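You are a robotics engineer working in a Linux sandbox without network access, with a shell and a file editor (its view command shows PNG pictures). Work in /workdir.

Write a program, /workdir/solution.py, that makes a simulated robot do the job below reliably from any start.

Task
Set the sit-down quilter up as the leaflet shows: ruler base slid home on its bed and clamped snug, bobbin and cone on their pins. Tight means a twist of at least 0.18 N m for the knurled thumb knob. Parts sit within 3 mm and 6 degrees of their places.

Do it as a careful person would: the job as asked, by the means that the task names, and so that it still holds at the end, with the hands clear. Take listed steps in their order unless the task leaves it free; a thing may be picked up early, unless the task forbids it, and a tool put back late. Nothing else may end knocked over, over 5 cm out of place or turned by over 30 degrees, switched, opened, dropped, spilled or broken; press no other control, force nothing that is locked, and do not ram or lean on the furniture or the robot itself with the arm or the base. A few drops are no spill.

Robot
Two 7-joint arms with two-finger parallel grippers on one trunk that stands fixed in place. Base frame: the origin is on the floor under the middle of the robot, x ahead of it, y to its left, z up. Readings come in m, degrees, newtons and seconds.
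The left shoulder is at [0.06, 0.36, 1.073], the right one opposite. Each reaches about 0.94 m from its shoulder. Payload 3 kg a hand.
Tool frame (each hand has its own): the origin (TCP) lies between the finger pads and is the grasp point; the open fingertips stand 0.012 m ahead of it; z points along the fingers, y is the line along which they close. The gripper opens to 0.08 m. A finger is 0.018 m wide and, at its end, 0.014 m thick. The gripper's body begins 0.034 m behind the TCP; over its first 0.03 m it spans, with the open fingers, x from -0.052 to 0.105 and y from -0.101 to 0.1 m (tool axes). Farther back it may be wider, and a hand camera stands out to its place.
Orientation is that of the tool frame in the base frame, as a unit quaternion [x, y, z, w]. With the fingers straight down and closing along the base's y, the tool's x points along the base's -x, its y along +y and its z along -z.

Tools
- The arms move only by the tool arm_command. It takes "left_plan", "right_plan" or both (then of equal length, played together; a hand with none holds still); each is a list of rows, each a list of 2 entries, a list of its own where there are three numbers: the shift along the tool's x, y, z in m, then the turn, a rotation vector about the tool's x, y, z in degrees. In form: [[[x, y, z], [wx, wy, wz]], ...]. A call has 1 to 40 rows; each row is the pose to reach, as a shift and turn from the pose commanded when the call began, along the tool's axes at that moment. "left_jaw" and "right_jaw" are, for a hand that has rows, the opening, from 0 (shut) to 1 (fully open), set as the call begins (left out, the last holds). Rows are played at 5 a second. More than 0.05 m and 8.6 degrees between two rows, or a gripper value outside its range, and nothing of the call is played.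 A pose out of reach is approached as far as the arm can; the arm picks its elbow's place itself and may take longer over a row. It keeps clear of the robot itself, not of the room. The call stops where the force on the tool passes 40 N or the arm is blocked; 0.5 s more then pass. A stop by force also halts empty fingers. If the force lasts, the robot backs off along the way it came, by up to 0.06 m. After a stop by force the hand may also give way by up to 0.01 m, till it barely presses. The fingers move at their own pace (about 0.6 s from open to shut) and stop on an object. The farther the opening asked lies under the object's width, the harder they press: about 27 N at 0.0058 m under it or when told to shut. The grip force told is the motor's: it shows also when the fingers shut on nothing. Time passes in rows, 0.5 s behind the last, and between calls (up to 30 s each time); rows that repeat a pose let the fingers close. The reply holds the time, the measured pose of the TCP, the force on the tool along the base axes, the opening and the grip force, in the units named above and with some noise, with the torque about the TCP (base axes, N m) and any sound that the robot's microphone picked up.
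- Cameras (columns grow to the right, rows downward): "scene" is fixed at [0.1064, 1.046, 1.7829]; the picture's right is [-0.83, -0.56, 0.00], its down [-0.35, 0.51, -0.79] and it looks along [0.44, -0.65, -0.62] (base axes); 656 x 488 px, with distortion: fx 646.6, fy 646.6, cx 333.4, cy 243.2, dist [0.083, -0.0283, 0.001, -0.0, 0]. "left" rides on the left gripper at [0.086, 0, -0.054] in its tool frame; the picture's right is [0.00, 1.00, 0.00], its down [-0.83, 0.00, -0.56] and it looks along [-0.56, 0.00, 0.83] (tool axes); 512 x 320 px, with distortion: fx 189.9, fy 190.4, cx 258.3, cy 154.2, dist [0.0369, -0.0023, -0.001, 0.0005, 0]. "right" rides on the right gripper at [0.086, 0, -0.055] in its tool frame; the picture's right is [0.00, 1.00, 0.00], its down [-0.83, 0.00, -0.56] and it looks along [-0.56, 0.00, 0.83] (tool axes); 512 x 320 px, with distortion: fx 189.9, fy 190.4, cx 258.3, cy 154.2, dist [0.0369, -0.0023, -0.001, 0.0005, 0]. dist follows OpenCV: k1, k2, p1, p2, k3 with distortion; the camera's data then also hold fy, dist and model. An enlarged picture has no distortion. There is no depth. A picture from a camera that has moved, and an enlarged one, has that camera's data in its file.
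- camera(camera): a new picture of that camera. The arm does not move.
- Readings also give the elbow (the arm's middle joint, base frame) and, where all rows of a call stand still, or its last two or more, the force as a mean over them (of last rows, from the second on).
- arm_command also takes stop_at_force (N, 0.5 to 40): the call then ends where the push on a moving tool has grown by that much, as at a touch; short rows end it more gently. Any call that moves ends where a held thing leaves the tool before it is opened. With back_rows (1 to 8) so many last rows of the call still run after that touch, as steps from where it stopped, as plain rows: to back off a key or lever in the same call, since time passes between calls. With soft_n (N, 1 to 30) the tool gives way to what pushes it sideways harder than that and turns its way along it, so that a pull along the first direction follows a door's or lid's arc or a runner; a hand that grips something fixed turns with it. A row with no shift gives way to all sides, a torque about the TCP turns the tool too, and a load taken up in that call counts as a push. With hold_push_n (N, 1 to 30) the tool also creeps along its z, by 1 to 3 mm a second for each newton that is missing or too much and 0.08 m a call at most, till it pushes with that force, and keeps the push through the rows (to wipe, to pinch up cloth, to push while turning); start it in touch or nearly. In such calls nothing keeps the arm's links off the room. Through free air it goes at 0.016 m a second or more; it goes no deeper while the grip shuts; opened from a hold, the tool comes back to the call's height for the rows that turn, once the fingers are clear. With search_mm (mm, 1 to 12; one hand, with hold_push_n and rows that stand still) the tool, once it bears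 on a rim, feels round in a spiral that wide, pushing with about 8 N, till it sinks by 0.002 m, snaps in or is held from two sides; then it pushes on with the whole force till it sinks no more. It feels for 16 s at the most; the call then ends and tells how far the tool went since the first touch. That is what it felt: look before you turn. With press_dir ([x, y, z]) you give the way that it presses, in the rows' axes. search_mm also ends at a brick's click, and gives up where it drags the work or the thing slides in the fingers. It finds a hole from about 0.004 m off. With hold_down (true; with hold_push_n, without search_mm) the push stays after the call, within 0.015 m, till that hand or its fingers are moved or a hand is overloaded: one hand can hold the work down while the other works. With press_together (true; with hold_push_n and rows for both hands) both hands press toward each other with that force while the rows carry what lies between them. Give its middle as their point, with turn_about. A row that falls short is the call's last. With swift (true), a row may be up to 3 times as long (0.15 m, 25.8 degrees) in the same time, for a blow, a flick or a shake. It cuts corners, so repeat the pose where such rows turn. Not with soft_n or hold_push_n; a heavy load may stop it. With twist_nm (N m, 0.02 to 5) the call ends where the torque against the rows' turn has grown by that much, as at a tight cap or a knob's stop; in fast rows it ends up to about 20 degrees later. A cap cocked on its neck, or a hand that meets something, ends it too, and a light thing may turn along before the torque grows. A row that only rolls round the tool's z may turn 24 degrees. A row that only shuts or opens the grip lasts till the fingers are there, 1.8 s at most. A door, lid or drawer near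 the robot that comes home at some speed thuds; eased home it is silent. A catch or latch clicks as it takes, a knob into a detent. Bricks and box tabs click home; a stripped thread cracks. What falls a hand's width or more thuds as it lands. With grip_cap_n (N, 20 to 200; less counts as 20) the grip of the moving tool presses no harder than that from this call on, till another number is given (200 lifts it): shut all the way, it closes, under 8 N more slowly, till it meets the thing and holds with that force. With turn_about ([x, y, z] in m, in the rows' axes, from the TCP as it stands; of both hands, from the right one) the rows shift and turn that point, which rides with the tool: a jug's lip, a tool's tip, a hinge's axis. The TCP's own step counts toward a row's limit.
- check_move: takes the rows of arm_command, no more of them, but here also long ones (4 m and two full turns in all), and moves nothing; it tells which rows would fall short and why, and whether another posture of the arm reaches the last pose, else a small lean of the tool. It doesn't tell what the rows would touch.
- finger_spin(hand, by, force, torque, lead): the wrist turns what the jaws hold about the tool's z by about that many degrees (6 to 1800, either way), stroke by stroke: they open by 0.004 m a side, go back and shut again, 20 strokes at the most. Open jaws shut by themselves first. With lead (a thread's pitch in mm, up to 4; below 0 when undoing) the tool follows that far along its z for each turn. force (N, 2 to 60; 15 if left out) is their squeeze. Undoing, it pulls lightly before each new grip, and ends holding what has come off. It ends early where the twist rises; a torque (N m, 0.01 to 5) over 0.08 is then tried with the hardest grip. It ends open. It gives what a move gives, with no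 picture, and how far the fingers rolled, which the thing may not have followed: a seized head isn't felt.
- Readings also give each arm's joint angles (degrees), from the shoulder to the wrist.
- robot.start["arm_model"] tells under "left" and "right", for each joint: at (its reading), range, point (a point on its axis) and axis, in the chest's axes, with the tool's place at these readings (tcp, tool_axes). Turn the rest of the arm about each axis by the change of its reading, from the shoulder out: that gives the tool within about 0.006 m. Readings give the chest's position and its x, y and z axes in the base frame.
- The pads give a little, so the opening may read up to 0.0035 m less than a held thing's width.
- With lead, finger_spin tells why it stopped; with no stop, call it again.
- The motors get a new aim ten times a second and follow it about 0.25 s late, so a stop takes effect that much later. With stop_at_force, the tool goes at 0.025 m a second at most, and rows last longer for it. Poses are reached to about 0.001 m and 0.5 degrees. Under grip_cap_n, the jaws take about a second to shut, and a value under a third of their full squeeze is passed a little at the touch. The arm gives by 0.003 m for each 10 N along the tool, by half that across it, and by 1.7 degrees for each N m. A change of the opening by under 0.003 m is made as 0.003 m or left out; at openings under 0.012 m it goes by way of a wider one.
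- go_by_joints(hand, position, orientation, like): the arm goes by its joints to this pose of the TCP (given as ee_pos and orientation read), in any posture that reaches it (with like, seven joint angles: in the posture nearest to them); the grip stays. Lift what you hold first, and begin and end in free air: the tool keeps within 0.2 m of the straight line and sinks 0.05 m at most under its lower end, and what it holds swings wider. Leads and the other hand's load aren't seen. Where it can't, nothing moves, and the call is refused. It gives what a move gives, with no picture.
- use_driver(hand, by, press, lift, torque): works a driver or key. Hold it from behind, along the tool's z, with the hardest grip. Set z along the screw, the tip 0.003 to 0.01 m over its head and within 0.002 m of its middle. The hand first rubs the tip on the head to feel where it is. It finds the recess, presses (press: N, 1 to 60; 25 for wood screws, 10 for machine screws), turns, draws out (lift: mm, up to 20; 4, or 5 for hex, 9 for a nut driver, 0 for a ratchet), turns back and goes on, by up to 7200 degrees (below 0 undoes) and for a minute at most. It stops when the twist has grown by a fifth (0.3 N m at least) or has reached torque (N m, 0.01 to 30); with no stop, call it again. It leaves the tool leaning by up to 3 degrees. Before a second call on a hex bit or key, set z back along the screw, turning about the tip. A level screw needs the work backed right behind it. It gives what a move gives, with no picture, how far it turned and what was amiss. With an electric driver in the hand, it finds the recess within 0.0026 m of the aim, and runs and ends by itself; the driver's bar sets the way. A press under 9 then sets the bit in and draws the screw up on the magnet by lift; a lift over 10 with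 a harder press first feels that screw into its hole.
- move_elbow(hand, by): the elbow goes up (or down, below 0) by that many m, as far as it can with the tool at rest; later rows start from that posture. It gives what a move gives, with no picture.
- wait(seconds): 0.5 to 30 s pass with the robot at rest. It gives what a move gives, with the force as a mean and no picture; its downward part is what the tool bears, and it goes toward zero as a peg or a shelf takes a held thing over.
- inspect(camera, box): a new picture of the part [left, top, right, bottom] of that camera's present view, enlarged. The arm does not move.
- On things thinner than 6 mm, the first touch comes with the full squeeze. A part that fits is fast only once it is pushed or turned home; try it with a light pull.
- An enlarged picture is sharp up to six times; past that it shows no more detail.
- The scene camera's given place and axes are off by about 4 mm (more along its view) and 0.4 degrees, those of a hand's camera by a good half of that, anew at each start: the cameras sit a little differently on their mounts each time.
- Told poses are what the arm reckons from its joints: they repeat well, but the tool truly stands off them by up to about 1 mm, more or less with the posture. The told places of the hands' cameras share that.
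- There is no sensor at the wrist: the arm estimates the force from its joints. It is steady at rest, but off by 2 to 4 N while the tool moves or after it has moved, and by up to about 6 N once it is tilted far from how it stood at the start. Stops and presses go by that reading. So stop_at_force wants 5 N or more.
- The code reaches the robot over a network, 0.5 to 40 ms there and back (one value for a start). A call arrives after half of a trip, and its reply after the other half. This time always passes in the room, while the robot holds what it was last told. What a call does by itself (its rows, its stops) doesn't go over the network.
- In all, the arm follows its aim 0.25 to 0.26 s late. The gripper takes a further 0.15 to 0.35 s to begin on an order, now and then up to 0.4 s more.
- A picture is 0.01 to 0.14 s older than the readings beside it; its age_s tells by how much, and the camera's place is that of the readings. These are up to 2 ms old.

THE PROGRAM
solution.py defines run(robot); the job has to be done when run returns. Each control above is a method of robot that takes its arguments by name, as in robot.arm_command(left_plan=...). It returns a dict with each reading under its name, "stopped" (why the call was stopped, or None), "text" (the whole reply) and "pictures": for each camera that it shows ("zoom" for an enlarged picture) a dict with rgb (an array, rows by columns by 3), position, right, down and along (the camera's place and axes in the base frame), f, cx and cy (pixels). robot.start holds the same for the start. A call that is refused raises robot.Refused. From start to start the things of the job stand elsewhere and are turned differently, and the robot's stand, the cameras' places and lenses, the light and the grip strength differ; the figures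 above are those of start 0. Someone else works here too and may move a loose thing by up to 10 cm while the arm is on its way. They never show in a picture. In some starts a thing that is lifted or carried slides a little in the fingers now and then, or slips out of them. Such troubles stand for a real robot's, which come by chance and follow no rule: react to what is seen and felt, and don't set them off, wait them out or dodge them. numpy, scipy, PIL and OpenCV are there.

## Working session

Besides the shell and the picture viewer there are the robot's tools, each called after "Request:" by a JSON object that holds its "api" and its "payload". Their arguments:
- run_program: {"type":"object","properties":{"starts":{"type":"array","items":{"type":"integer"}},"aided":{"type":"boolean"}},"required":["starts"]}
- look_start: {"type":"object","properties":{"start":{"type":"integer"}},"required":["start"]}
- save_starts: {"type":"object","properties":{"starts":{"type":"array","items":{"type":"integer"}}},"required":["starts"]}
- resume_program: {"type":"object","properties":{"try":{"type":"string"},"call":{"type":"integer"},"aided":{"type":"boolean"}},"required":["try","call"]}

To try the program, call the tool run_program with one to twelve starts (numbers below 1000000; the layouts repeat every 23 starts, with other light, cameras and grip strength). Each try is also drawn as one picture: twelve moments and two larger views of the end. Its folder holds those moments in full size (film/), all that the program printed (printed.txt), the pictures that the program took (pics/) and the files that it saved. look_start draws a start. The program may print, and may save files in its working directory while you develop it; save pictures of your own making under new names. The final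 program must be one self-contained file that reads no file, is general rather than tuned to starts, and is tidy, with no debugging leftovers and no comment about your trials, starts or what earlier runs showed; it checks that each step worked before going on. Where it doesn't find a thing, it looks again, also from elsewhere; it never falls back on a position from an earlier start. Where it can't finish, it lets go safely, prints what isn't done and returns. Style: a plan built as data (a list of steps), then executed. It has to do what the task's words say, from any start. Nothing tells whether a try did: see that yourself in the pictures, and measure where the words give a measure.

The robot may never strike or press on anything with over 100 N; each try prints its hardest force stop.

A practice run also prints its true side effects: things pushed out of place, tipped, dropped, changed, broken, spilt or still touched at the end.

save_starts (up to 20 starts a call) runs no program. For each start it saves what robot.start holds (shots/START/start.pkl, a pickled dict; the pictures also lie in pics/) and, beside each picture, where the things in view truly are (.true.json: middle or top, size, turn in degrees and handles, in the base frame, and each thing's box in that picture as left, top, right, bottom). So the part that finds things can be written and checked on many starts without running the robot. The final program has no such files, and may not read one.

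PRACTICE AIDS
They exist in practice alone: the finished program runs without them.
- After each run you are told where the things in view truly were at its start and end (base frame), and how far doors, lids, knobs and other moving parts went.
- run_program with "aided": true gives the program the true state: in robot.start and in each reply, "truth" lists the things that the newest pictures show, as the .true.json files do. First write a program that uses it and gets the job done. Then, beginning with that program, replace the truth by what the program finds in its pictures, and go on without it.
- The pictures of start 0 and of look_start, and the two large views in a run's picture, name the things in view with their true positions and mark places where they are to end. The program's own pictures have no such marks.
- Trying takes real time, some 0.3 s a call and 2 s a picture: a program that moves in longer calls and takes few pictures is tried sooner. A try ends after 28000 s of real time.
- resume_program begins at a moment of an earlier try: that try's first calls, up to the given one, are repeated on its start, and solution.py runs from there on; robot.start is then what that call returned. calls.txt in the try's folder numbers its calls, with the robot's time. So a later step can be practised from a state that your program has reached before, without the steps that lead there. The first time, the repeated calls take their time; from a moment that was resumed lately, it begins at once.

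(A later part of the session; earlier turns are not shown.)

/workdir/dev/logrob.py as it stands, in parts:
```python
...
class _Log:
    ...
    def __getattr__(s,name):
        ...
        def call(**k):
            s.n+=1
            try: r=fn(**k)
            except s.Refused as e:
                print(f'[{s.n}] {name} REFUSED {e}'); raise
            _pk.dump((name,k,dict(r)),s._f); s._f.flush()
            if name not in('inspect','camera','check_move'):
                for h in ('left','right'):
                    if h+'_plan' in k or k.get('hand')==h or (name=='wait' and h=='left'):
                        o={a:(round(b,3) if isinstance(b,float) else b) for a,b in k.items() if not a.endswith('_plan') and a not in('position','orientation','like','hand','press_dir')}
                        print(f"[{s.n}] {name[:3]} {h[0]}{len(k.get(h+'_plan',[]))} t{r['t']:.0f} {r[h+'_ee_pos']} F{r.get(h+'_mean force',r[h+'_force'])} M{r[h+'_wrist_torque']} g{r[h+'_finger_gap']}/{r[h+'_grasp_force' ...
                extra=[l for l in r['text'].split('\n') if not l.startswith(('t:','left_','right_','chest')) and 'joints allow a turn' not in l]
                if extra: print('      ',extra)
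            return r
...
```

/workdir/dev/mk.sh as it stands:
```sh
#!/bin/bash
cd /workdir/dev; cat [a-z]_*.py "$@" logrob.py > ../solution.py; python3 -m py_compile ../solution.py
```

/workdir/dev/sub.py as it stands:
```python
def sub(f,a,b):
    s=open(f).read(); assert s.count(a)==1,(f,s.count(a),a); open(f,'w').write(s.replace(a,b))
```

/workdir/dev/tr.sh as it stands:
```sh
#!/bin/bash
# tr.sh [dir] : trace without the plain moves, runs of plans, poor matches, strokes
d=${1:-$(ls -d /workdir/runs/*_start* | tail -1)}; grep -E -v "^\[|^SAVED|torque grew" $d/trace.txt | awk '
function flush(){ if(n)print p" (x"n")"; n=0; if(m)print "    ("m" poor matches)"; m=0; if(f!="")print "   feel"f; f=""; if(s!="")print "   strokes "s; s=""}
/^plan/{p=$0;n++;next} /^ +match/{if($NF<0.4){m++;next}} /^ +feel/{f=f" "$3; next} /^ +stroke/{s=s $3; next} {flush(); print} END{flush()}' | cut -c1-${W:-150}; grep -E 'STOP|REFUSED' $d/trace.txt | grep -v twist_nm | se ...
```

View /workdir/runs/037_start0/film.png

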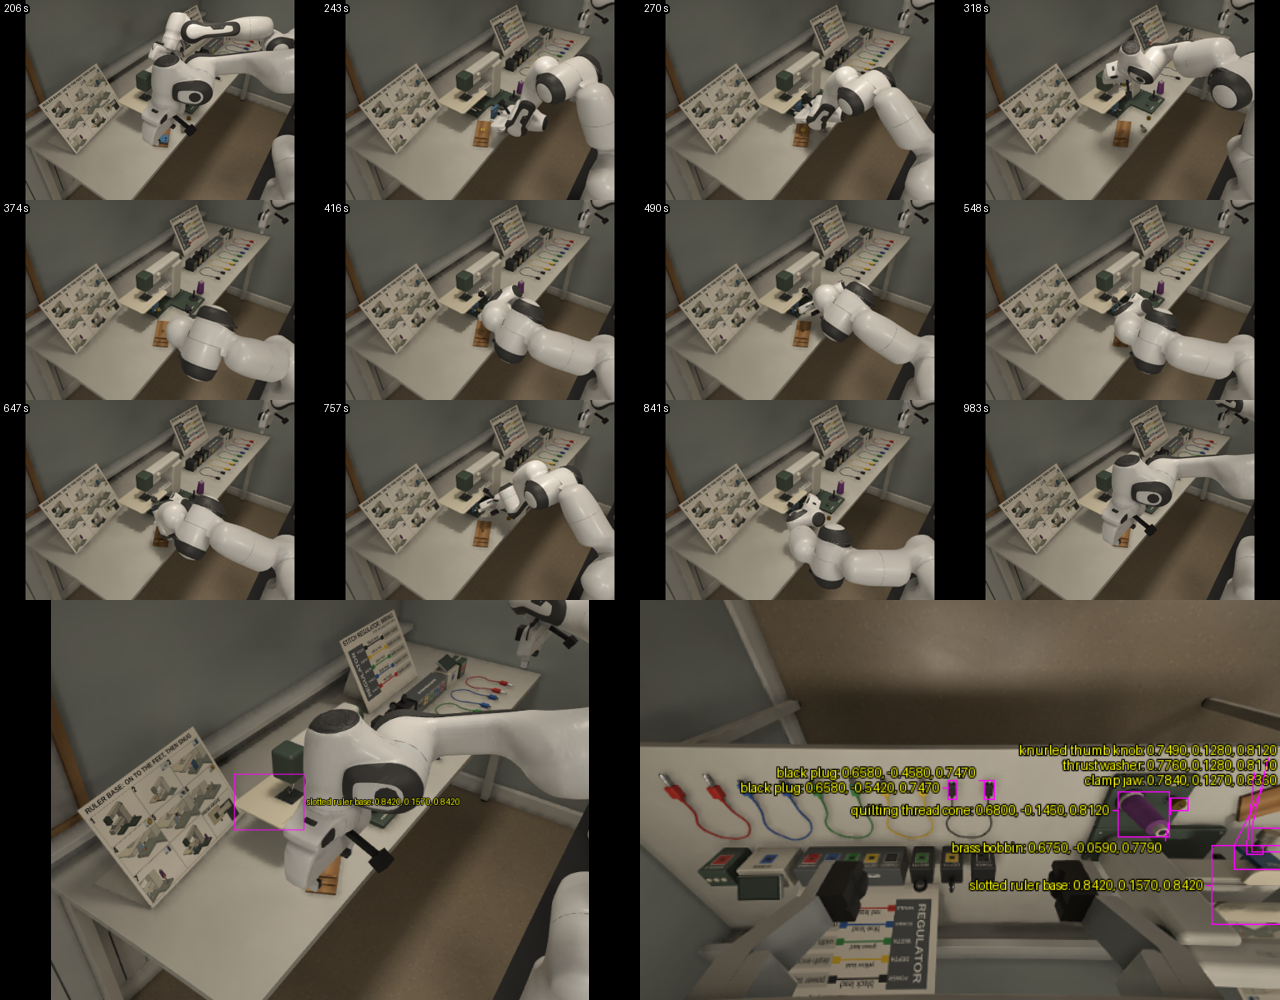

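```bash
cd /workdir/dev; python3 - <<'P'
from sub import sub
sub('logrob.py',"and 'joints allow a turn' not in l]","and 'joints allow a turn' not in l and 'stops so far' not in l]")
P
./mk.sh x0.py; export OMP_NUM_THREADS=1; nohup python3 sim.py 0 1 2 4 5 6 7 8 9 11 > /tmp/dry.txt 2>&1 &
```

```text
(no output)
```

Request:
{"api": "run_program", "payload": {"starts": [1,2,4]}}

```text
start 1: the program ran to its end; ended at 1049 s after 601 calls; force stops 0; side effects: none; picture: runs/038_start1/film.png
truly, at the start (base frame, m): slotted ruler base middle [0.756, 0.345, 0.783], turned 94.0 degrees; clamp jaw middle [0.662, 0.142, 0.761], turned -112.0 degrees; thrust washer middle [0.636, 0.08, 0.758], turned -112.0 degrees; brass bobbin middle [0.552, -0.088, 0.745], turned 14.0 degrees; quilting thread cone middle [0.646, -0.347, 0.79], turned 140.0 degrees; knurled thumb knob middle [0.616, 0.032, 0.772], turned -112.0 degrees; small ribbed board middle [0.641, 0.091, 0.75], turned -112.0 degrees
truly, at the end (base frame, m): slotted ruler base middle [0.792, 0.049, 0.842], turned -90.0 degrees; clamp jaw middle [0.734, 0.019, 0.836], turned -90.0 degrees; thrust washer middle [0.726, 0.018, 0.811], turned 90.0 degrees; brass bobbin middle [0.626, -0.16, 0.779], turned 14.0 degrees; quilting thread cone middle [0.63, -0.244, 0.812], turned 140.0 degrees; knurled thumb knob middle [0.7, 0.018, 0.812], turned -90.0 degrees; black plug middle [0.608, -0.558, 0.747], turned 90.0 degrees; black plug middle [0.608, -0.642, 0.747], turned 90.0 degrees
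cpu 65 The quilter is set up.

start 2: the program ran to its end; ended at 111 s after 61 calls; force stops 0; side effects: none; picture: runs/038_start2/film.png
truly, at the start (base frame, m): slotted ruler base middle [0.698, 0.376, 0.783], turned 108.0 degrees; clamp jaw middle [0.616, 0.066, 0.761], turned -92.0 degrees; thrust washer middle [0.613, -0.001, 0.758], turned -92.0 degrees; brass bobbin middle [0.722, 0.202, 0.745], turned 143.0 degrees; quilting thread cone middle [0.809, -0.448, 0.79], turned 24.0 degrees; knurled thumb knob middle [0.611, -0.052, 0.772], turned -92.0 degrees
truly, at the end (base frame, m): slotted ruler base middle [0.698, 0.376, 0.783], turned 108.0 degrees; clamp jaw middle [0.616, 0.066, 0.761], turned -92.0 degrees; thrust washer middle [0.613, -0.001, 0.758], turned -92.0 degrees; brass bobbin middle [0.722, 0.202, 0.745], turned 143.0 degrees; quilting thread cone middle [0.809, -0.448, 0.79], turned 24.0 degrees; knurled thumb knob middle [1.01, -0.582, 0.754], turned -115.0 degrees; black plug middle [0.608, -0.558, 0.747], turned 90.0 degrees; black plug middle [0.608, -0.642, 0.747], turned 90.0 degrees
cpu 116 Stopped: the knob cannot be moved out of the way. Not done: clear the way; put the ruler base on the bed; slide the ruler base home; put the clamp jaw on its rods; put the washer on the stud; put the

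start 4: the program ran to its end; ended at 1198 s after 668 calls; force stops 0; side effects: none; picture: runs/038_start4/film.png
truly, at the start (base frame, m): slotted ruler base middle [0.697, 0.375, 0.783], turned 75.0 degrees; clamp jaw middle [0.685, 0.118, 0.761], turned -96.0 degrees; thrust washer middle [0.678, 0.051, 0.758], turned -96.0 degrees; brass bobbin middle [0.734, 0.205, 0.745], turned -132.0 degrees; quilting thread cone middle [0.584, -0.389, 0.79], turned 124.0 degrees; knurled thumb knob middle [0.673, -0.001, 0.772], turned -96.0 degrees
truly, at the end (base frame, m): slotted ruler base middle [0.792, 0.049, 0.842], turned -90.0 degrees; clamp jaw middle [0.734, 0.018, 0.836], turned -90.0 degrees; thrust washer middle [0.727, 0.019, 0.811], turned 90.0 degrees; brass bobbin middle [0.625, -0.16, 0.779], turned -142.0 degrees; quilting thread cone middle [0.63, -0.244, 0.812], turned 124.0 degrees; knurled thumb knob middle [0.7, 0.019, 0.812], turned -90.0 degrees; black plug middle [0.608, -0.558, 0.747], turned 90.0 degrees; black plug middle [0.608, -0.642, 0.747], turned 90.0 degrees
cpu 87 The quilter is set up.
```

```bash
cd /workdir/dev; cat /tmp/dry.txt; ./tr.sh ../runs/038_start2; echo; ./tr.sh ../runs/038_start1
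```

```text
0 M(0.83,0.21) bob(-212,-188) con(-147,-445) ok 28s calls 325 high 0.28 knobL baseL baseL  jawL sherL knobL bbinR coneR 
1 M(0.78,0.11) bob(-228,-199) con(-133,-458) ok 62s calls 371 high 0.17 knobL  jawR baseL baseL  jawR sherL knobL bbinR coneR 
2 M(0.78,0.11) bob(-56,93) con(27,-556) ok 73s calls 404 high 0.39 knobR bbinR baseL baseL  jawL  jawL sherL knobR bbinR coneR 
4 M(0.78,0.11) bob(-48,97) con(-193,-497) ok 70s calls 397 high 0.15 knobL bbinL  jawR baseL baseL  jawR sherL knobL bbinR coneR 
5 M(0.78,0.31) bob(-186,-188) con(59,-460) ok 39s calls 404 high 0.38 knobR  jawL baseL baseL  jawR sherL knobL bbinL coneR [('NEAR', 4, 'clamp jaw', 2)]
6 M(0.78,0.11) bob(-75,-183) con(13,-493) ok 37s calls 397 high 0.14 knobR bbinR  jawR baseL baseL  jawR sherL knobR bbinR coneR 
7 M(0.78,0.11) bob(-76,-58) con(-183,-198) ok 38s calls 378 high 0.35 coneR knobR bbinR baseL baseL  jawL sherL knobR bbinR coneR 
8 M(0.88,0.06) bob(-93,-206) con(-91,-516) FAIL 8 no hand can bring the bobbin to its place 80s calls 296 high 0.16 knobR baseL baseL  jawL  jawL sherR knobR 
9 M(0.78,0.01) bob(-96,-110) con(-161,-146) ok 64s calls 370 high 0.28 coneR knobR bbinR baseL baseL  jawR sherR knobR bbinR coneR 
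11 M(0.78,0.11) bob(97,40) con(-40,-477) ok 48s calls 390 high 0.19 knobR bbinL  jawR baseL baseL  jawR sherL knobR bbinR coneR 
STEP find the machine and its parts
  leaflet 0.76 [0.1519 0.1034] 18
    match clamp jaw [0.612 0.076 0.751] 0.49
    (4 poor matches)
    match parts board [ 0.616 -0.028  0.75 ] 0.48
    match clamp jaw [0.612 0.076 0.751] 1.0
    (1 poor matches)
    match ruler base [0.696 0.408 0.752] 0.85
    match cone [ 0.797 -0.436  0.794] 0.8
    (1 poor matches)
    match washer [ 0.616 -0.004  0.749] 0.83
    match knob [ 0.611 -0.061  0.768] 0.84
    match bobbin [0.716 0.192 0.752] 0.99
STEP clear the way
plan knob right 1.08 1 11 [[0.94, -0.0, -0.34], [-0.34, -0.0, -0.94]] (x7)
  close knob 0.4 0.75 [ 0.0012 -0.0045  0.0002]
  close knob 0.34 0.77 [-0.0001  0.0001  0.0002]
    match knob [ 0.614 -0.053  0.76 ] 0.85
plan knob right 0.51 1 17 [[0.94, -0.0, -0.34], [-0.34, -0.0, -0.94]] (x1)
  close knob 0.84 0.89 [-0.001  -0.0003  0.0007]
  close knob 0.69 0.91 [ 0.0002  0.     -0.    ]
  hold knob 0.42 [ 0.  -0.   0.1] [-0.  0. -0.] 0.67 [ 1.3 -0.2  1.7] [-0.   4.3 -0.1]
       ['heard: thud, thud, thud', 'stopped (right hand): the held thing left the tool; the commanded pose is now the measured one']
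TROUBLE the right arm was stopped on its way (stopped (right hand): the held thing left the tool; the commanded pose is now the measured one)
plan cone right 0.05 1 13 [[0.0, 0.0, -1.0], [-0.0, -0.0, -1.0]] (x1)
    (11 poor matches)
    match knob [0.617 0.076 0.768] 0.85
plan knob right 0.96 1 23 [[0.23, -0.64, -0.73], [0.68, 0.0, -0.73]] (x25)
TROUBLE the knob cannot be moved out of the way
plan knob right 0.96 1 23 [[0.23, -0.64, -0.73], [0.68, 0.0, -0.73]] (x26)
TROUBLE the knob cannot be moved out of the way
plan knob right 0.96 1 23 [[0.23, -0.64, -0.73], [0.68, 0.0, -0.73]] (x26)
TROUBLE the knob cannot be moved out of the way
Stopped: the knob cannot be moved out of the way. Not done: clear the way; put the ruler base on the bed; slide the ruler base home; put the clamp jaw
[46] go_ r0 t62 [0.6385,-0.3831,0.985] F[-1.7,-2.3,-1.2]  (right hand): the held thing left the tool; the commanded pose is now the measured one

STEP find the machine and its parts
  leaflet 0.95 [0.1668 0.1957] 12
    match clamp jaw [0.66  0.159 0.751] 0.76
    match parts board [0.632 0.071 0.75 ] 0.7
    match clamp jaw [0.665 0.139 0.745] 0.99
    (1 poor matches)
    match ruler base [0.697 0.411 0.752] 0.78
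    match cone [ 0.636 -0.333  0.794] 0.95
    match washer [0.636 0.083 0.748] 0.77
    match knob [0.614 0.025 0.768] 0.83
    (5 poor matches)
    match bobbin [ 0.552 -0.085  0.751] 0.85
STEP clear the way
plan knob left 1.14 1 10 [[0.47, 0.81, -0.34], [-0.12, -0.32, -0.94]] (x10)
  close knob 0.49 0.77 [ 0.0001 -0.004  -0.    ]
  close knob 0.42 0.81 [-0.0002 -0.0003  0.0004]
    match knob [0.618 0.035 0.76 ] 0.74
plan knob left 0.57 1 10 [[0.47, 0.81, -0.34], [-0.12, -0.32, -0.94]] (x1)
  close knob 0.68 0.86 [-0.0004 -0.0011  0.0003]
  close knob 0.71 0.9 [-0.      0.0002  0.0001]
  hold knob 0.67 [ 0.1 -0.   0.1] [ 0. -0.  0.] 0.69 [ 1.  -0.   1.6] [-0.   4.1 -0.1]
  hold knob 0.49 [ 0.1 -0.   0.1] [0. 0. 0.] 0.78 [ 1.3  0.1 -0. ] [-0.   0.9 -0.1]
plan clamp jaw right 0.41 1 23 [[-0.0, 0.0, -1.0], [0.0, 0.0, -1.0]] (x4)
  close clamp jaw 1.0 1.0 [ 0.0006 -0.0007 -0.0008]
  close clamp jaw 0.65 1.0 [ 0.0001 -0.0001 -0.0002]
  hold clamp jaw 0.30 [-0.  -0.1 -0. ] [ 0. -0. -0.] 0.99 [-1.  -0.2 -0.6] [ 0.1  0.1 -0.3]
  hold clamp jaw 0.99 [-0.  0.  0.] [-0.  0.  0.] 0.98 [-0.1  0.   0. ] [-0.1  0.2 -0. ]
plan washer left 0.6 1 13 [[0.3, 0.17, -0.94], [0.94, 0.17, -0.3]] (x1)
STEP put the ruler base on the bed
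plan ruler base left 0.19 1 8 [[-0.0, -0.0, -1.0], [0.0, 0.0, -1.0]] (x1)
  close ruler base 0.97 0.76 [ 0.0019 -0.0005 -0.0009]
  close ruler base 0.94 0.79 [ 0.0001 -0.0003 -0.0004]
    match ruler base [0.537 0.388 0.745] 0.73
  needle 0.99 [ 0.0138 -1.5022 -0.    ]
  plate 0.94 [0.7498 2.4174 0.0491] [-0.1223 -0.0837  0.4683] [ -0.2663 158.5325 142.4042]
STEP slide the ruler base home
  plate 0.96 [-0.4178 -0.2305 -0.    ] [ 0.     -0.      0.0609] [ -0.4178 -34.8305 140.    ]
STEP put the clamp jaw on its rods
plan clamp jaw right 0.52 5 22 [[-0.13, 0.11, -0.99], [0.98, -0.0, -0.17]] (x1)
  close clamp jaw 1.0 0.99 [-0.0013  0.0014 -0.0001]
  close clamp jaw 1.0 0.99 [ 0.      0.     -0.0001]
  hold clamp jaw 0.76 [-0.2  0.1 -0.2] [-0.  0.  0.] 1.00 [-0.2  0.  -0.7] [ 0.1 -0.2  0.1]
  hold clamp jaw 0.83 [ 0.2 -0.   0.2] [ 0.  0. -0.] 0.90 [ 0.3 -0.1  0.4] [ 0.1  0.3 -0. ]
  sight 2 0.88 [ 0.9 -0.8  0.7] [ 0.    0.   -0.04]
  hold clamp jaw 0.86 [0.1 0.  0.1] [ 0.   0.1 -0. ] 0.86 [0.3 0.  0.1] [ 0.1  0.4 -0. ]
   feel -0.1 0.3 0.6 0.5 0.6 0.1 0.2 -0.0 0.8 0.1 0.2 1.0 0.4 1.2 1.2 0.6 1.6 1.3 0.9
  confirm clamp jaw 1.0 0.97 [ 1.   0.  -0.4] [-1.3 -0.2 -0.3]
STEP put the washer on the stud
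plan washer left 0.61 1 13 [[0.3, 0.17, -0.94], [0.94, 0.17, -0.3]] (x1)
  close washer 0.88 0.98 [ 0.0005 -0.0006 -0.0008]
  close washer 0.68 0.97 [-0.     -0.0001  0.0003]
  hold washer 0.55 [-0.2 -0.  -0.2] [ 0. -0. -0.] 0.93 [-0.4 -0.1 -0.2] [ 0.1  0.6 -0. ]
  hold washer 0.96 [0.2 0.  0.2] [-0. -0.  0.] 0.97 [-0.3  0.1  0.7] [-0.1 -0.5  0. ]
  sight 2 0.65 [ 0.7  0.6 -1.1] [-0.    0.    0.03]
  hold washer 0.96 [-0.2  0.  -0.2] [-0.  -0.1  0. ] 0.99 [-0.8  0.   0.2] [-0.  -0.6  0. ]
   feel -1.2 1.1 1.1 1.7 -0.1 1.2 1.3 1.4
ROLL washer 0.89 [ 0.1696  0.6546 -1.2643] [-0.0222 -0.4234 -0.0953]
  confirm washer 0.91 0.99 [-1.  -0.1 -0.2] [ 0.3  0.1 -0.2]
STEP put the knob on the stud
plan knob left 0.7 1 8 [[0.23, 0.64, -0.73], [0.68, -0.0, -0.73]] (x1)
  close knob 0.87 0.8 [-0.0004 -0.0019  0.001 ]
  close knob 0.88 0.84 [-0.     -0.      0.0005]
  hold knob 0.68 [-0.  0. -0.] [-0.  0. -0.] 0.79 [-0.3  0.   0.9] [-0.   0.2  0. ]
  hold knob 0.48 [ 0.  -0.2  0. ] [ 0.1  0.  -0.1] 0.78 [-0.1 -0.2  1.2] [ 0.1  1.7 -0.1]
  sight 2 0.82 [-0.7  0.1 -0.2] [0.   0.   0.06]
  hold knob 0.68 [0.1 0.  0.1] [-0.  0.  0.] 0.82 [0.1 0.1 0.6] [-0.1  2.4  0.1]
   feel 2.7 0.6 1.1 0.0 -0.3 -1.0 -0.7 0.8 -0.4 -0.8
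ROLL knob 0.93 [ 0.8348 -0.1978 -1.2435] [-1.1663  0.1609 -0.0205]
  confirm knob 0.75 0.81 [-0.4 -0.1  1.1] [-0.2 -2.   0.2]
STEP tighten the knob
   strokes 000000000000000001000000000000000000000000012345
ROLL tight 0.46 [ 0.0181 -0.2439 -0.0925] [0.1052 0.0338 0.4287]
  confirm knob 0.74 0.75 [-1.2 -0.   1. ] [0.2 2.2 0.1]
STEP put the bobbin on its pin
plan bobbin right 0.12 1 6 [[0.0, -0.0, -1.0], [0.0, 0.0, -1.0]] (x1)
  close bobbin 0.96 1.0 [ 0.001  -0.0021  0.0003]
  close bobbin 0.93 1.0 [-0.     -0.0001 -0.0002]
  hold bobbin 0.68 [ 0. -0.  0.] [-0. -0. -0.] 0.90 [-0.3  0.1 -0. ] [-0.1  1.4 -0. ]
  hold bobbin 0.94 [-0.2  0.1 -0.3] [-0.  -0.1 -0. ] 0.95 [-0.1  0.1 -0.5] [-0. -0. -0.]
  sight 1 0.82 [ 0.7 -0.6  0.8] [-0. -0. -0.]
  hold bobbin 0.93 [ 0.2 -0.2  0.2] [ 0. -0.  0.] 0.95 [ 1.5 -0.2 -0.3] [ 0.1 -2.2  0. ]
       ["stopped in row 13 (right hand): the force on the tool changed by as much as was asked; the commanded pose now lies on the row's line, as far 
   lowered [ 0.0937 -0.3947  0.4226]
  confirm bobbin 0.81 1.0 [-0.1  0.3  0.6] [-0.2  1.3  0.1]
STEP put the cone on its pin
plan cone right 0.03 1 6 [[0.0, 0.0, -1.0], [0.0, 0.0, -1.0]] (x1)
  close cone 0.91 0.91 [-0.0001 -0.0022  0.0001]
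  close cone 0.86 0.87 [-0.     -0.0001  0.0001]
  hold cone 0.86 [ 0.   0.1 -0. ] [-0.  0. -0.] 0.91 [ 0.3  0.  -0.4] [-0.1 -0.2 -0. ]
  hold cone 0.85 [0.1 0.  0. ] [-0.  0.  0.] 0.91 [ 0.3 -0.  -0.1] [-0.1 -0.3  0. ]
  sight 2 0.81 [-0.8  0.8  0.8] [-0. -0.  0.]
  hold cone 0.89 [0. 0. 0.] [-0.  0.  0.] 0.91 [ 0.3 -0.  -0.2] [-0.1 -0.2  0. ]
   lowered [ 0.3754 -0.0903 -0.3558]
  confirm cone 0.88 0.86 [ 0.1 -0.4  0.1] [ 0.2 -0.4  0.1]
STEP take the hands clear
The quilter is set up.
[563] arm r13 t995 [0.6259,-0.1599,0.7871] F[-0.55,-0.4,3.36]  in row 13 (right hand): the force on the tool changed by as much as was asked; the commanded pose now lies 
```

View /workdir/runs/038_start1/film.png

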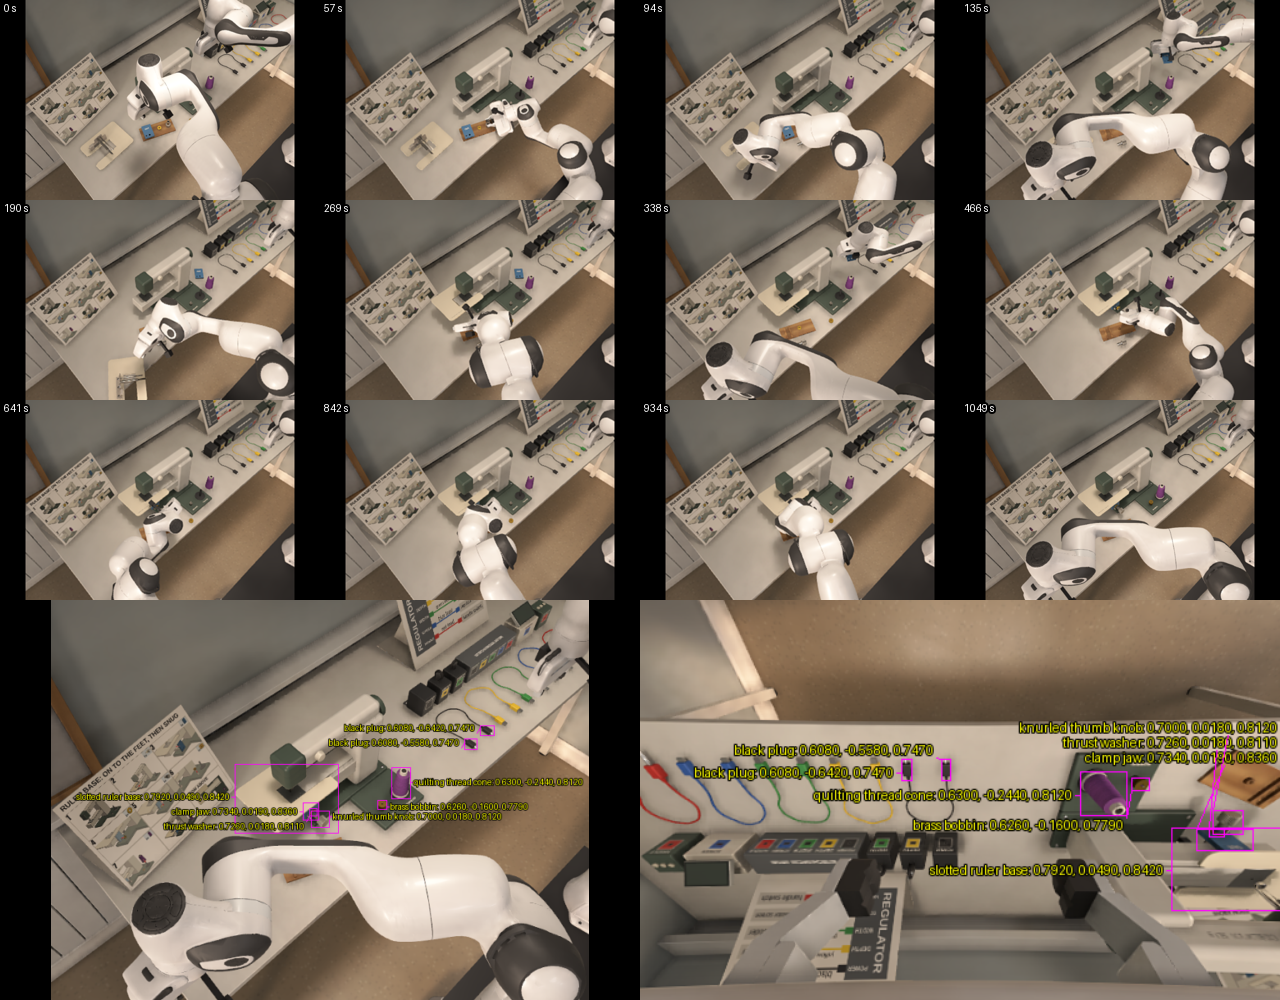

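```bash
cd /workdir/dev; grep -c "left the tool" ../runs/*/trace.txt 2>/dev/null | grep -v ":0"; grep -h "STOP.*left the tool" ../runs/*/trace.txt | cut -c1-120; sed -n '/close knob 0.84/,/TROUBLE/p' ../runs/038_start2/trace.txt | cut -c1-150; ./tr.sh ../runs/038_start4 | sed -n '10,200p'
```

```text
../runs/015_start0/trace.txt:3
../runs/035_start0/trace.txt:3
../runs/036_start0/trace.txt:3
../runs/038_start2/trace.txt:3
[33] go_ r0 t43 [0.6691,-0.1922,0.9647] F[-0.1,-2.0,-0.7] M[-0.02,-0.04,0.01] g0.0/20.7 q[-28,22,44,119,-20,30,-175]  ST
[14] arm l8 t226 [0.6344,0.2475,0.7992] F[0.2,-0.1,-0.5] M[0.06,0.12,0.0] g0.0378/0.1 q[-48,71,68,101,-54,72,-114]  STOP
[402] arm r5 t960 [0.6386,-0.0962,0.8331] F[0.73,0.78,-0.35] M[-0.04,0.14,-0.05] g0.0/20.8 q[1,37,24,107,-22,41,83]  STO
[46] go_ r0 t62 [0.6385,-0.3831,0.985] F[-1.7,-2.3,-1.2] M[0.15,0.11,-0.22] g0.0/29.8 q[-60,67,89,94,-57,104,-146]  STOP
  close knob 0.84 0.89 [-0.001  -0.0003  0.0007]
[29] arm r4 t42 [0.5785,-0.0524,0.7974] F[3.67,-4.46,1.16] M[0.02,0.33,0.25] g0.0356/0.1 q[-4,45,41,129,-145,73,-32]  
  close knob 0.69 0.91 [ 0.0002  0.     -0.    ]
[31] arm r6 t45 [0.6084,-0.0525,0.7864] F[3.02,-4.5,0.84] M[-0.08,0.15,0.36] g0.0356/0.0 q[-4,49,39,123,-148,70,-34] {'stop_at_force': 12} 
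[32] arm r6 t47 [0.6084,-0.0525,0.7864] F[2.98,-4.5,0.93] M[-0.07,0.13,0.38] g0.0148/37.9 q[-4,49,39,123,-148,70,-34] {'right_jaw': 0.0} 
[33] arm r8 t49 [0.5852,-0.0527,0.8102] F[3.72,-3.71,-0.31] M[-0.03,0.09,0.18] g0.0148/38.6 q[-5,44,41,128,-145,71,-33]  
  hold knob 0.42 [ 0.  -0.   0.1] [-0.  0. -0.] 0.67 [ 1.3 -0.2  1.7] [-0.   4.3 -0.1]
[35] go_ r0 t50 [0.5854,-0.0531,0.8648] F[2.0,-4.7,0.0] M[-0.04,-0.03,0.29] g0.0146/37.7 q[-14,39,51,132,-142,69,-38]  
[36] go_ r0 t52 [0.585,-0.0525,0.9199] F[3.6,-4.9,-0.6] M[-0.03,-0.03,0.32] g0.0146/38.0 q[-26,38,64,134,-139,68,-45]  
[37] go_ r0 t53 [0.5849,-0.0527,0.9755] F[3.6,-5.1,-0.6] M[-0.11,-0.04,0.27] g0.0146/38.3 q[-38,40,78,136,-136,69,-54]  
[38] go_ r0 t54 [0.585,-0.0524,1.0303] F[3.8,-4.3,-1.3] M[-0.09,-0.13,0.24] g0.0146/38.1 q[-46,40,88,136,-131,68,-60]  
[39] go_ r0 t55 [0.5929,-0.0993,1.0297] F[3.0,-2.6,-0.4] M[-0.15,0.07,0.05] g0.0146/38.3 q[-57,50,95,136,-121,63,-77]  
[40] go_ r0 t56 [0.6003,-0.1467,1.0299] F[1.9,-1.8,-1.5] M[-0.03,0.07,-0.05] g0.0146/38.0 q[-65,54,97,135,-106,60,-92]  
[41] go_ r0 t57 [0.6075,-0.1939,1.0303] F[2.3,-1.8,-1.0] M[-0.08,0.28,-0.07] g0.0146/38.2 q[-70,55,98,132,-90,60,-108]  
[42] go_ r0 t58 [0.6153,-0.2408,1.0298] F[0.8,-2.0,-1.1] M[-0.01,0.16,-0.14] g0.0146/37.5 q[-70,65,100,126,-80,73,-121]  
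[43] go_ r0 t59 [0.6232,-0.2875,1.0298] F[-0.3,-1.3,-1.8] M[0.01,0.02,-0.04] g0.0146/37.8 q[-69,65,99,117,-68,83,-131]  
[44] go_ r0 t60 [0.6315,-0.3354,1.0299] F[-1.8,-0.1,-1.7] M[-0.02,-0.13,-0.1] g0.0146/37.8 q[-66,67,97,105,-61,96,-139]  
[45] go_ r0 t61 [0.6389,-0.382,1.03] F[-2.4,-0.5,-1.9] M[-0.05,-0.01,-0.15] g0.0146/37.8 q[-60,66,92,91,-55,108,-147]  
[46] go_ r0 t62 [0.6385,-0.3831,0.985] F[-1.7,-2.3,-1.2] M[0.15,0.11,-0.22] g0.0/29.8 q[-60,67,89,94,-57,104,-146]  STOP stopped (right hand): the hel
       ['heard: thud, thud, thud', 'stopped (right hand): the held thing left the tool; the commanded pose is now the measured one']
TROUBLE the right arm was stopped on its way (stopped (right hand): the held thing left the tool; the commanded pose is now the measured one)
    match washer [0.681 0.052 0.748] 0.76
    match knob [ 0.672 -0.011  0.768] 0.55
    match bobbin [0.73  0.192 0.751] 0.99
STEP clear the way
plan knob left 0.48 1 10 [[0.66, 0.66, -0.34], [-0.12, -0.32, -0.94]] (x7)
  close knob 0.54 0.85 [-0.0027 -0.0004 -0.0004]
  close knob 0.51 0.86 [ 0.0013  0.0015 -0.0008]
  hold knob 0.27 [0. 0. 0.] [ 0. -0.  0.] 0.77 [ 0.2 -0.   1.7] [-0.  -0.4 -0. ]
  hold knob 0.57 [-0.1 -0.  -0.1] [ 0.  0. -0.] 0.84 [ 0.1 -0.1  0.7] [ 0.   1.9 -0. ]
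plan bobbin left 0.13 1 16 [[0.0, -0.0, -1.0], [0.0, 0.0, -1.0]] (x2)
  close bobbin 0.98 1.0 [-0.0012 -0.001   0.0003]
  close bobbin 0.95 1.0 [0. 0. 0.]
  hold bobbin 0.90 [ 0.  -0.   0.1] [0. 0. 0.] 0.97 [ 1.   0.1 -0.2] [-0.  -0.4 -0. ]
  hold bobbin 0.66 [0.1 0.  0.2] [-0.  0. -0.] 0.96 [ 1.   0.1 -0.2] [-0.1 -0.1  0. ]
plan clamp jaw right 0.87 5 24 [[0.26, -0.03, -0.97], [0.2, 0.17, -0.97]] (x4)
  close clamp jaw 0.57 0.63 [ 0.0032 -0.0013  0.0002]
  close clamp jaw 0.32 0.49 [-0.0002  0.0001  0.0002]
    match clamp jaw [0.692 0.114 0.753] 1.0
plan clamp jaw right 0.57 4 24 [[0.26, -0.03, -0.97], [0.2, 0.17, -0.97]] (x1)
  close clamp jaw 1.0 1.0 [ 0.0014  0.0001 -0.0007]
  close clamp jaw 1.0 1.0 [ 0.0002 -0.0001 -0.0002]
  hold clamp jaw 0.51 [-0.1 -0.1 -0.1] [ 0.  -0.1  0. ] 0.86 [-1.  -0.2  0.1] [ 0.2  0.  -0. ]
  hold clamp jaw 0.92 [-0.  0. -0.] [-0.  0. -0.] 0.92 [-0.1  0.1 -0. ] [-0.2 -0.1 -0.2]
plan washer left 1.12 1 15 [[0.45, 0.12, -0.88], [0.88, 0.12, -0.45]] (x1)
STEP put the ruler base on the bed
plan ruler base left 0.26 1 8 [[0.0, 0.0, -1.0], [0.0, 0.0, -1.0]] (x1)
  close ruler base 0.97 0.79 [-0.0012 -0.0005 -0.0008]
  close ruler base 0.95 0.82 [-0.0002 -0.0001 -0.0002]
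    match ruler base [0.54  0.386 0.745] 0.75
  needle 1.0 [-1.5148  0.1234 -0.    ]
  plate 0.9 [-1.823  -1.2549 -0.1008] [-0.0199  0.0595  0.2216] [ -0.5128 154.0928 142.1173]
STEP slide the ruler base home
       ["stopped in row 9 (left hand): the force on the tool changed by as much as was asked; the commanded pose now lies on the row's line, as far al
  plate 0.95 [ 0.1574 -1.3357 -0.    ] [ 0.     -0.     -0.1751] [  0.1574 -35.7658 140.    ]
STEP put the clamp jaw on its rods
plan clamp jaw right 0.67 1 21 [[-0.13, -0.11, -0.99], [0.98, -0.01, -0.17]] (x1)
  close clamp jaw 0.99 0.99 [-0.002  -0.0013 -0.0007]
  close clamp jaw 0.99 0.99 [-0.     -0.0001 -0.    ]
  hold clamp jaw 0.99 [-0.1 -0.  -0. ] [ 0. -0. -0.] 1.00 [-0.2 -0.1  0.1] [ 0.  -0.2 -0.1]
  hold clamp jaw 0.92 [0.1 0.1 0. ] [-0.  -0.1  0.1] 0.92 [ 0.5  0.1 -0.2] [ 0.1 -0.4  0.1]
  sight 2 0.75 [1.2 0.6 0.4] [ 0.   -0.    0.21]
  hold clamp jaw 0.88 [0.1 0.  0.1] [ 0.  -0.1  0. ] 0.93 [ 0.6  0.1 -0.1] [ 0.1 -0.4 -0.1]
   feel 0.2 0.1 0.9 1.5 2.6 2.0 2.6 3.8 2.8 0.3 -0.6 1.4 2.1 2.3 3.0 3.3 1.1 -0.5 0.8
  confirm clamp jaw 1.0 0.92 [ 0.5 -2.  -0.4] [-1.4 -0.5 -5.5]
STEP put the washer on the stud
plan washer left 1.15 1 15 [[0.45, 0.12, -0.88], [0.88, 0.12, -0.45]] (x1)
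  close washer 0.9 0.98 [ 0.0007 -0.0002 -0.0005]
  close washer 0.92 0.97 [-0.0007 -0.0002  0.0005]
  hold washer 0.72 [ 0.1 -0.   0.1] [ 0. -0. -0.] 0.58 [0.7 0.  0.4] [-0.   2.7  0. ]
  hold washer 0.94 [-0. -0. -0.] [ 0.  -0.1 -0. ] 0.97 [-0.1 -0.1  0.1] [-0.  -0.5  0. ]
  sight 2 0.73 [ 2.4  0.3 -0.9] [0.   0.   0.05]
  hold washer 0.95 [ 0.1 -0.   0.1] [ 0. -0. -0.] 0.62 [0.5 0.  0.4] [-0.   2.7  0. ]
   feel -0.6 -0.0 0.5 -0.7 -0.8 -0.8 -0.6 -0.6
ROLL washer 0.92 [-2.6762 -2.0119 -1.1349] [-0.3222 -0.6093 -5.656 ]
  confirm washer 0.96 0.98 [-0.6  0.3 -0.2] [ 0.8 -1.3 -0.1]
STEP put the knob on the stud
plan knob left 0.57 1 8 [[0.24, 0.64, -0.73], [0.68, -0.0, -0.73]] (x1)
  close knob 0.88 0.77 [-0.0007 -0.0069  0.0006]
  close knob 0.77 0.78 [ 0.0002  0.0003 -0.0002]
  hold knob 0.60 [ 0.1 -0.2  0. ] [ 0.1  0.  -0.1] 0.77 [-0.3 -0.3  1.4] [ 0.2  0.4 -0.2]
  hold knob 0.66 [-0.   0.1 -0.1] [-0.  0.  0.] 0.73 [ 0.4 -0.2 -0.2] [ 0.2  2.8 -0.1]
  sight 2 0.78 [-0.6 -0.2  0.1] [0.   0.   0.06]
  hold knob 0.61 [-0.1  0.1 -0.2] [-0.  0.  0.] 0.69 [ 0.3 -0.2 -0.4] [ 0.2  2.  -0.1]
   feel 0.1 0.6 0.4 0.7 0.5 0.4 0.1 0.4 0.5 3.3
ROLL knob 0.57 [-1.704  -2.2135  0.2038] [-0.9891  0.2095 -4.7054]
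  confirm knob 0.8 0.73 [-2.   0.2  2.1] [-0.5 -4.1  0.1]
STEP tighten the knob
   strokes 000000100000000000000000000000000000000000012345
ROLL tight 0.0 [0. 0. 0.] [0. 0. 0.]
  confirm knob 0.69 0.77 [-2.1  0.3  1.7] [-0.8  3.7 -0.1]
  confirm knob 0.62 0.98 [-2.8 -0.8  0.2] [-0.5  0.3  0. ]
TROUBLE the knob is not seen in its place
   strokes 12345
ROLL tight 0.0 [0. 0. 0.] [0. 0. 0.]
  confirm knob 0.61 0.81 [-1.7  0.6  1.5] [0.4 3.3 0. ]
STEP put the bobbin on its pin
plan bobbin right 0.14 1 8 [[0.0, -0.01, -1.0], [0.0, 0.0, -1.0]] (x1)
  close bobbin 0.99 1.0 [-0.0004 -0.0005 -0.0001]
  close bobbin 0.8 1.0 [-0.0003 -0.0004 -0.0007]
  hold bobbin 0.64 [-0.  -0.1  0. ] [ 0.  0. -0.] 1.00 [-0.1 -0.1 -0.1] [ 0.1  1.4 -0. ]
  hold bobbin 0.91 [-0.1  0.  -0.1] [0. 0. 0.] 0.96 [ 1.2  0.  -0.6] [-0.  -1.3  0. ]
  sight 2 0.89 [1.2 0.3 1.5] [0. 0. 0.]
  hold bobbin 0.91 [-0.  -0.1 -0. ] [ 0. -0. -0.] 0.90 [ 0.  -0.1 -0.1] [ 0.1 -0.  -0. ]
       ["stopped in row 13 (right hand): the force on the tool changed by as much as was asked; the commanded pose now lies on the row's line, as far 
   lowered [-0.4678 -0.1662 -0.4609]
  confirm bobbin 0.87 1.0 [0.7 0.5 0.1] [ 0.1 -0.6  0.1]
STEP put the cone on its pin
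plan cone right 0.04 1 7 [[0.0, -0.0, -1.0], [0.0, 0.0, -1.0]] (x1)
  close cone 0.88 0.86 [ 0.001   0.0001 -0.    ]
  close cone 0.88 0.85 [ 0.0001 -0.0001 -0.0003]
  hold cone 0.90 [ 0.1 -0.1 -0. ] [ 0.   0.1 -0. ] 0.91 [ 0.3 -0.2 -0.2] [ 0.  -0.2 -0. ]
  hold cone 0.90 [-0.1  0.1 -0. ] [-0.1 -0.1 -0. ] 0.90 [ 0.2  0.1 -0.4] [-0.2 -0.6 -0. ]
  sight 2 0.9 [ 1.9  0.2 -0.3] [-0.  0. -0.]
  hold cone 0.86 [-0.  -0.1 -0. ] [ 0. -0.  0.] 0.89 [ 0.5 -0.1 -0.7] [-0.  -0.4 -0. ]
   lowered [0.0433 0.7687 0.2035]
  confirm cone 0.84 0.87 [-0.6  0.2  0.6] [ 0.2 -0.4 -0.3]
STEP take the hands clear
The quilter is set up.
[205] arm l10 t323 [0.78,0.1723,0.8849] F[-0.7,1.1,0.1]  in row 9 (left hand): the force on the tool changed by as much as was asked; the commanded pose now lies on the r
[629] arm r13 t1144 [0.624,-0.1606,0.7864] F[-2.79,-1.56,2.93]  in row 13 (right hand): the force on the tool changed by as much as was asked; the commanded pose now lies
```

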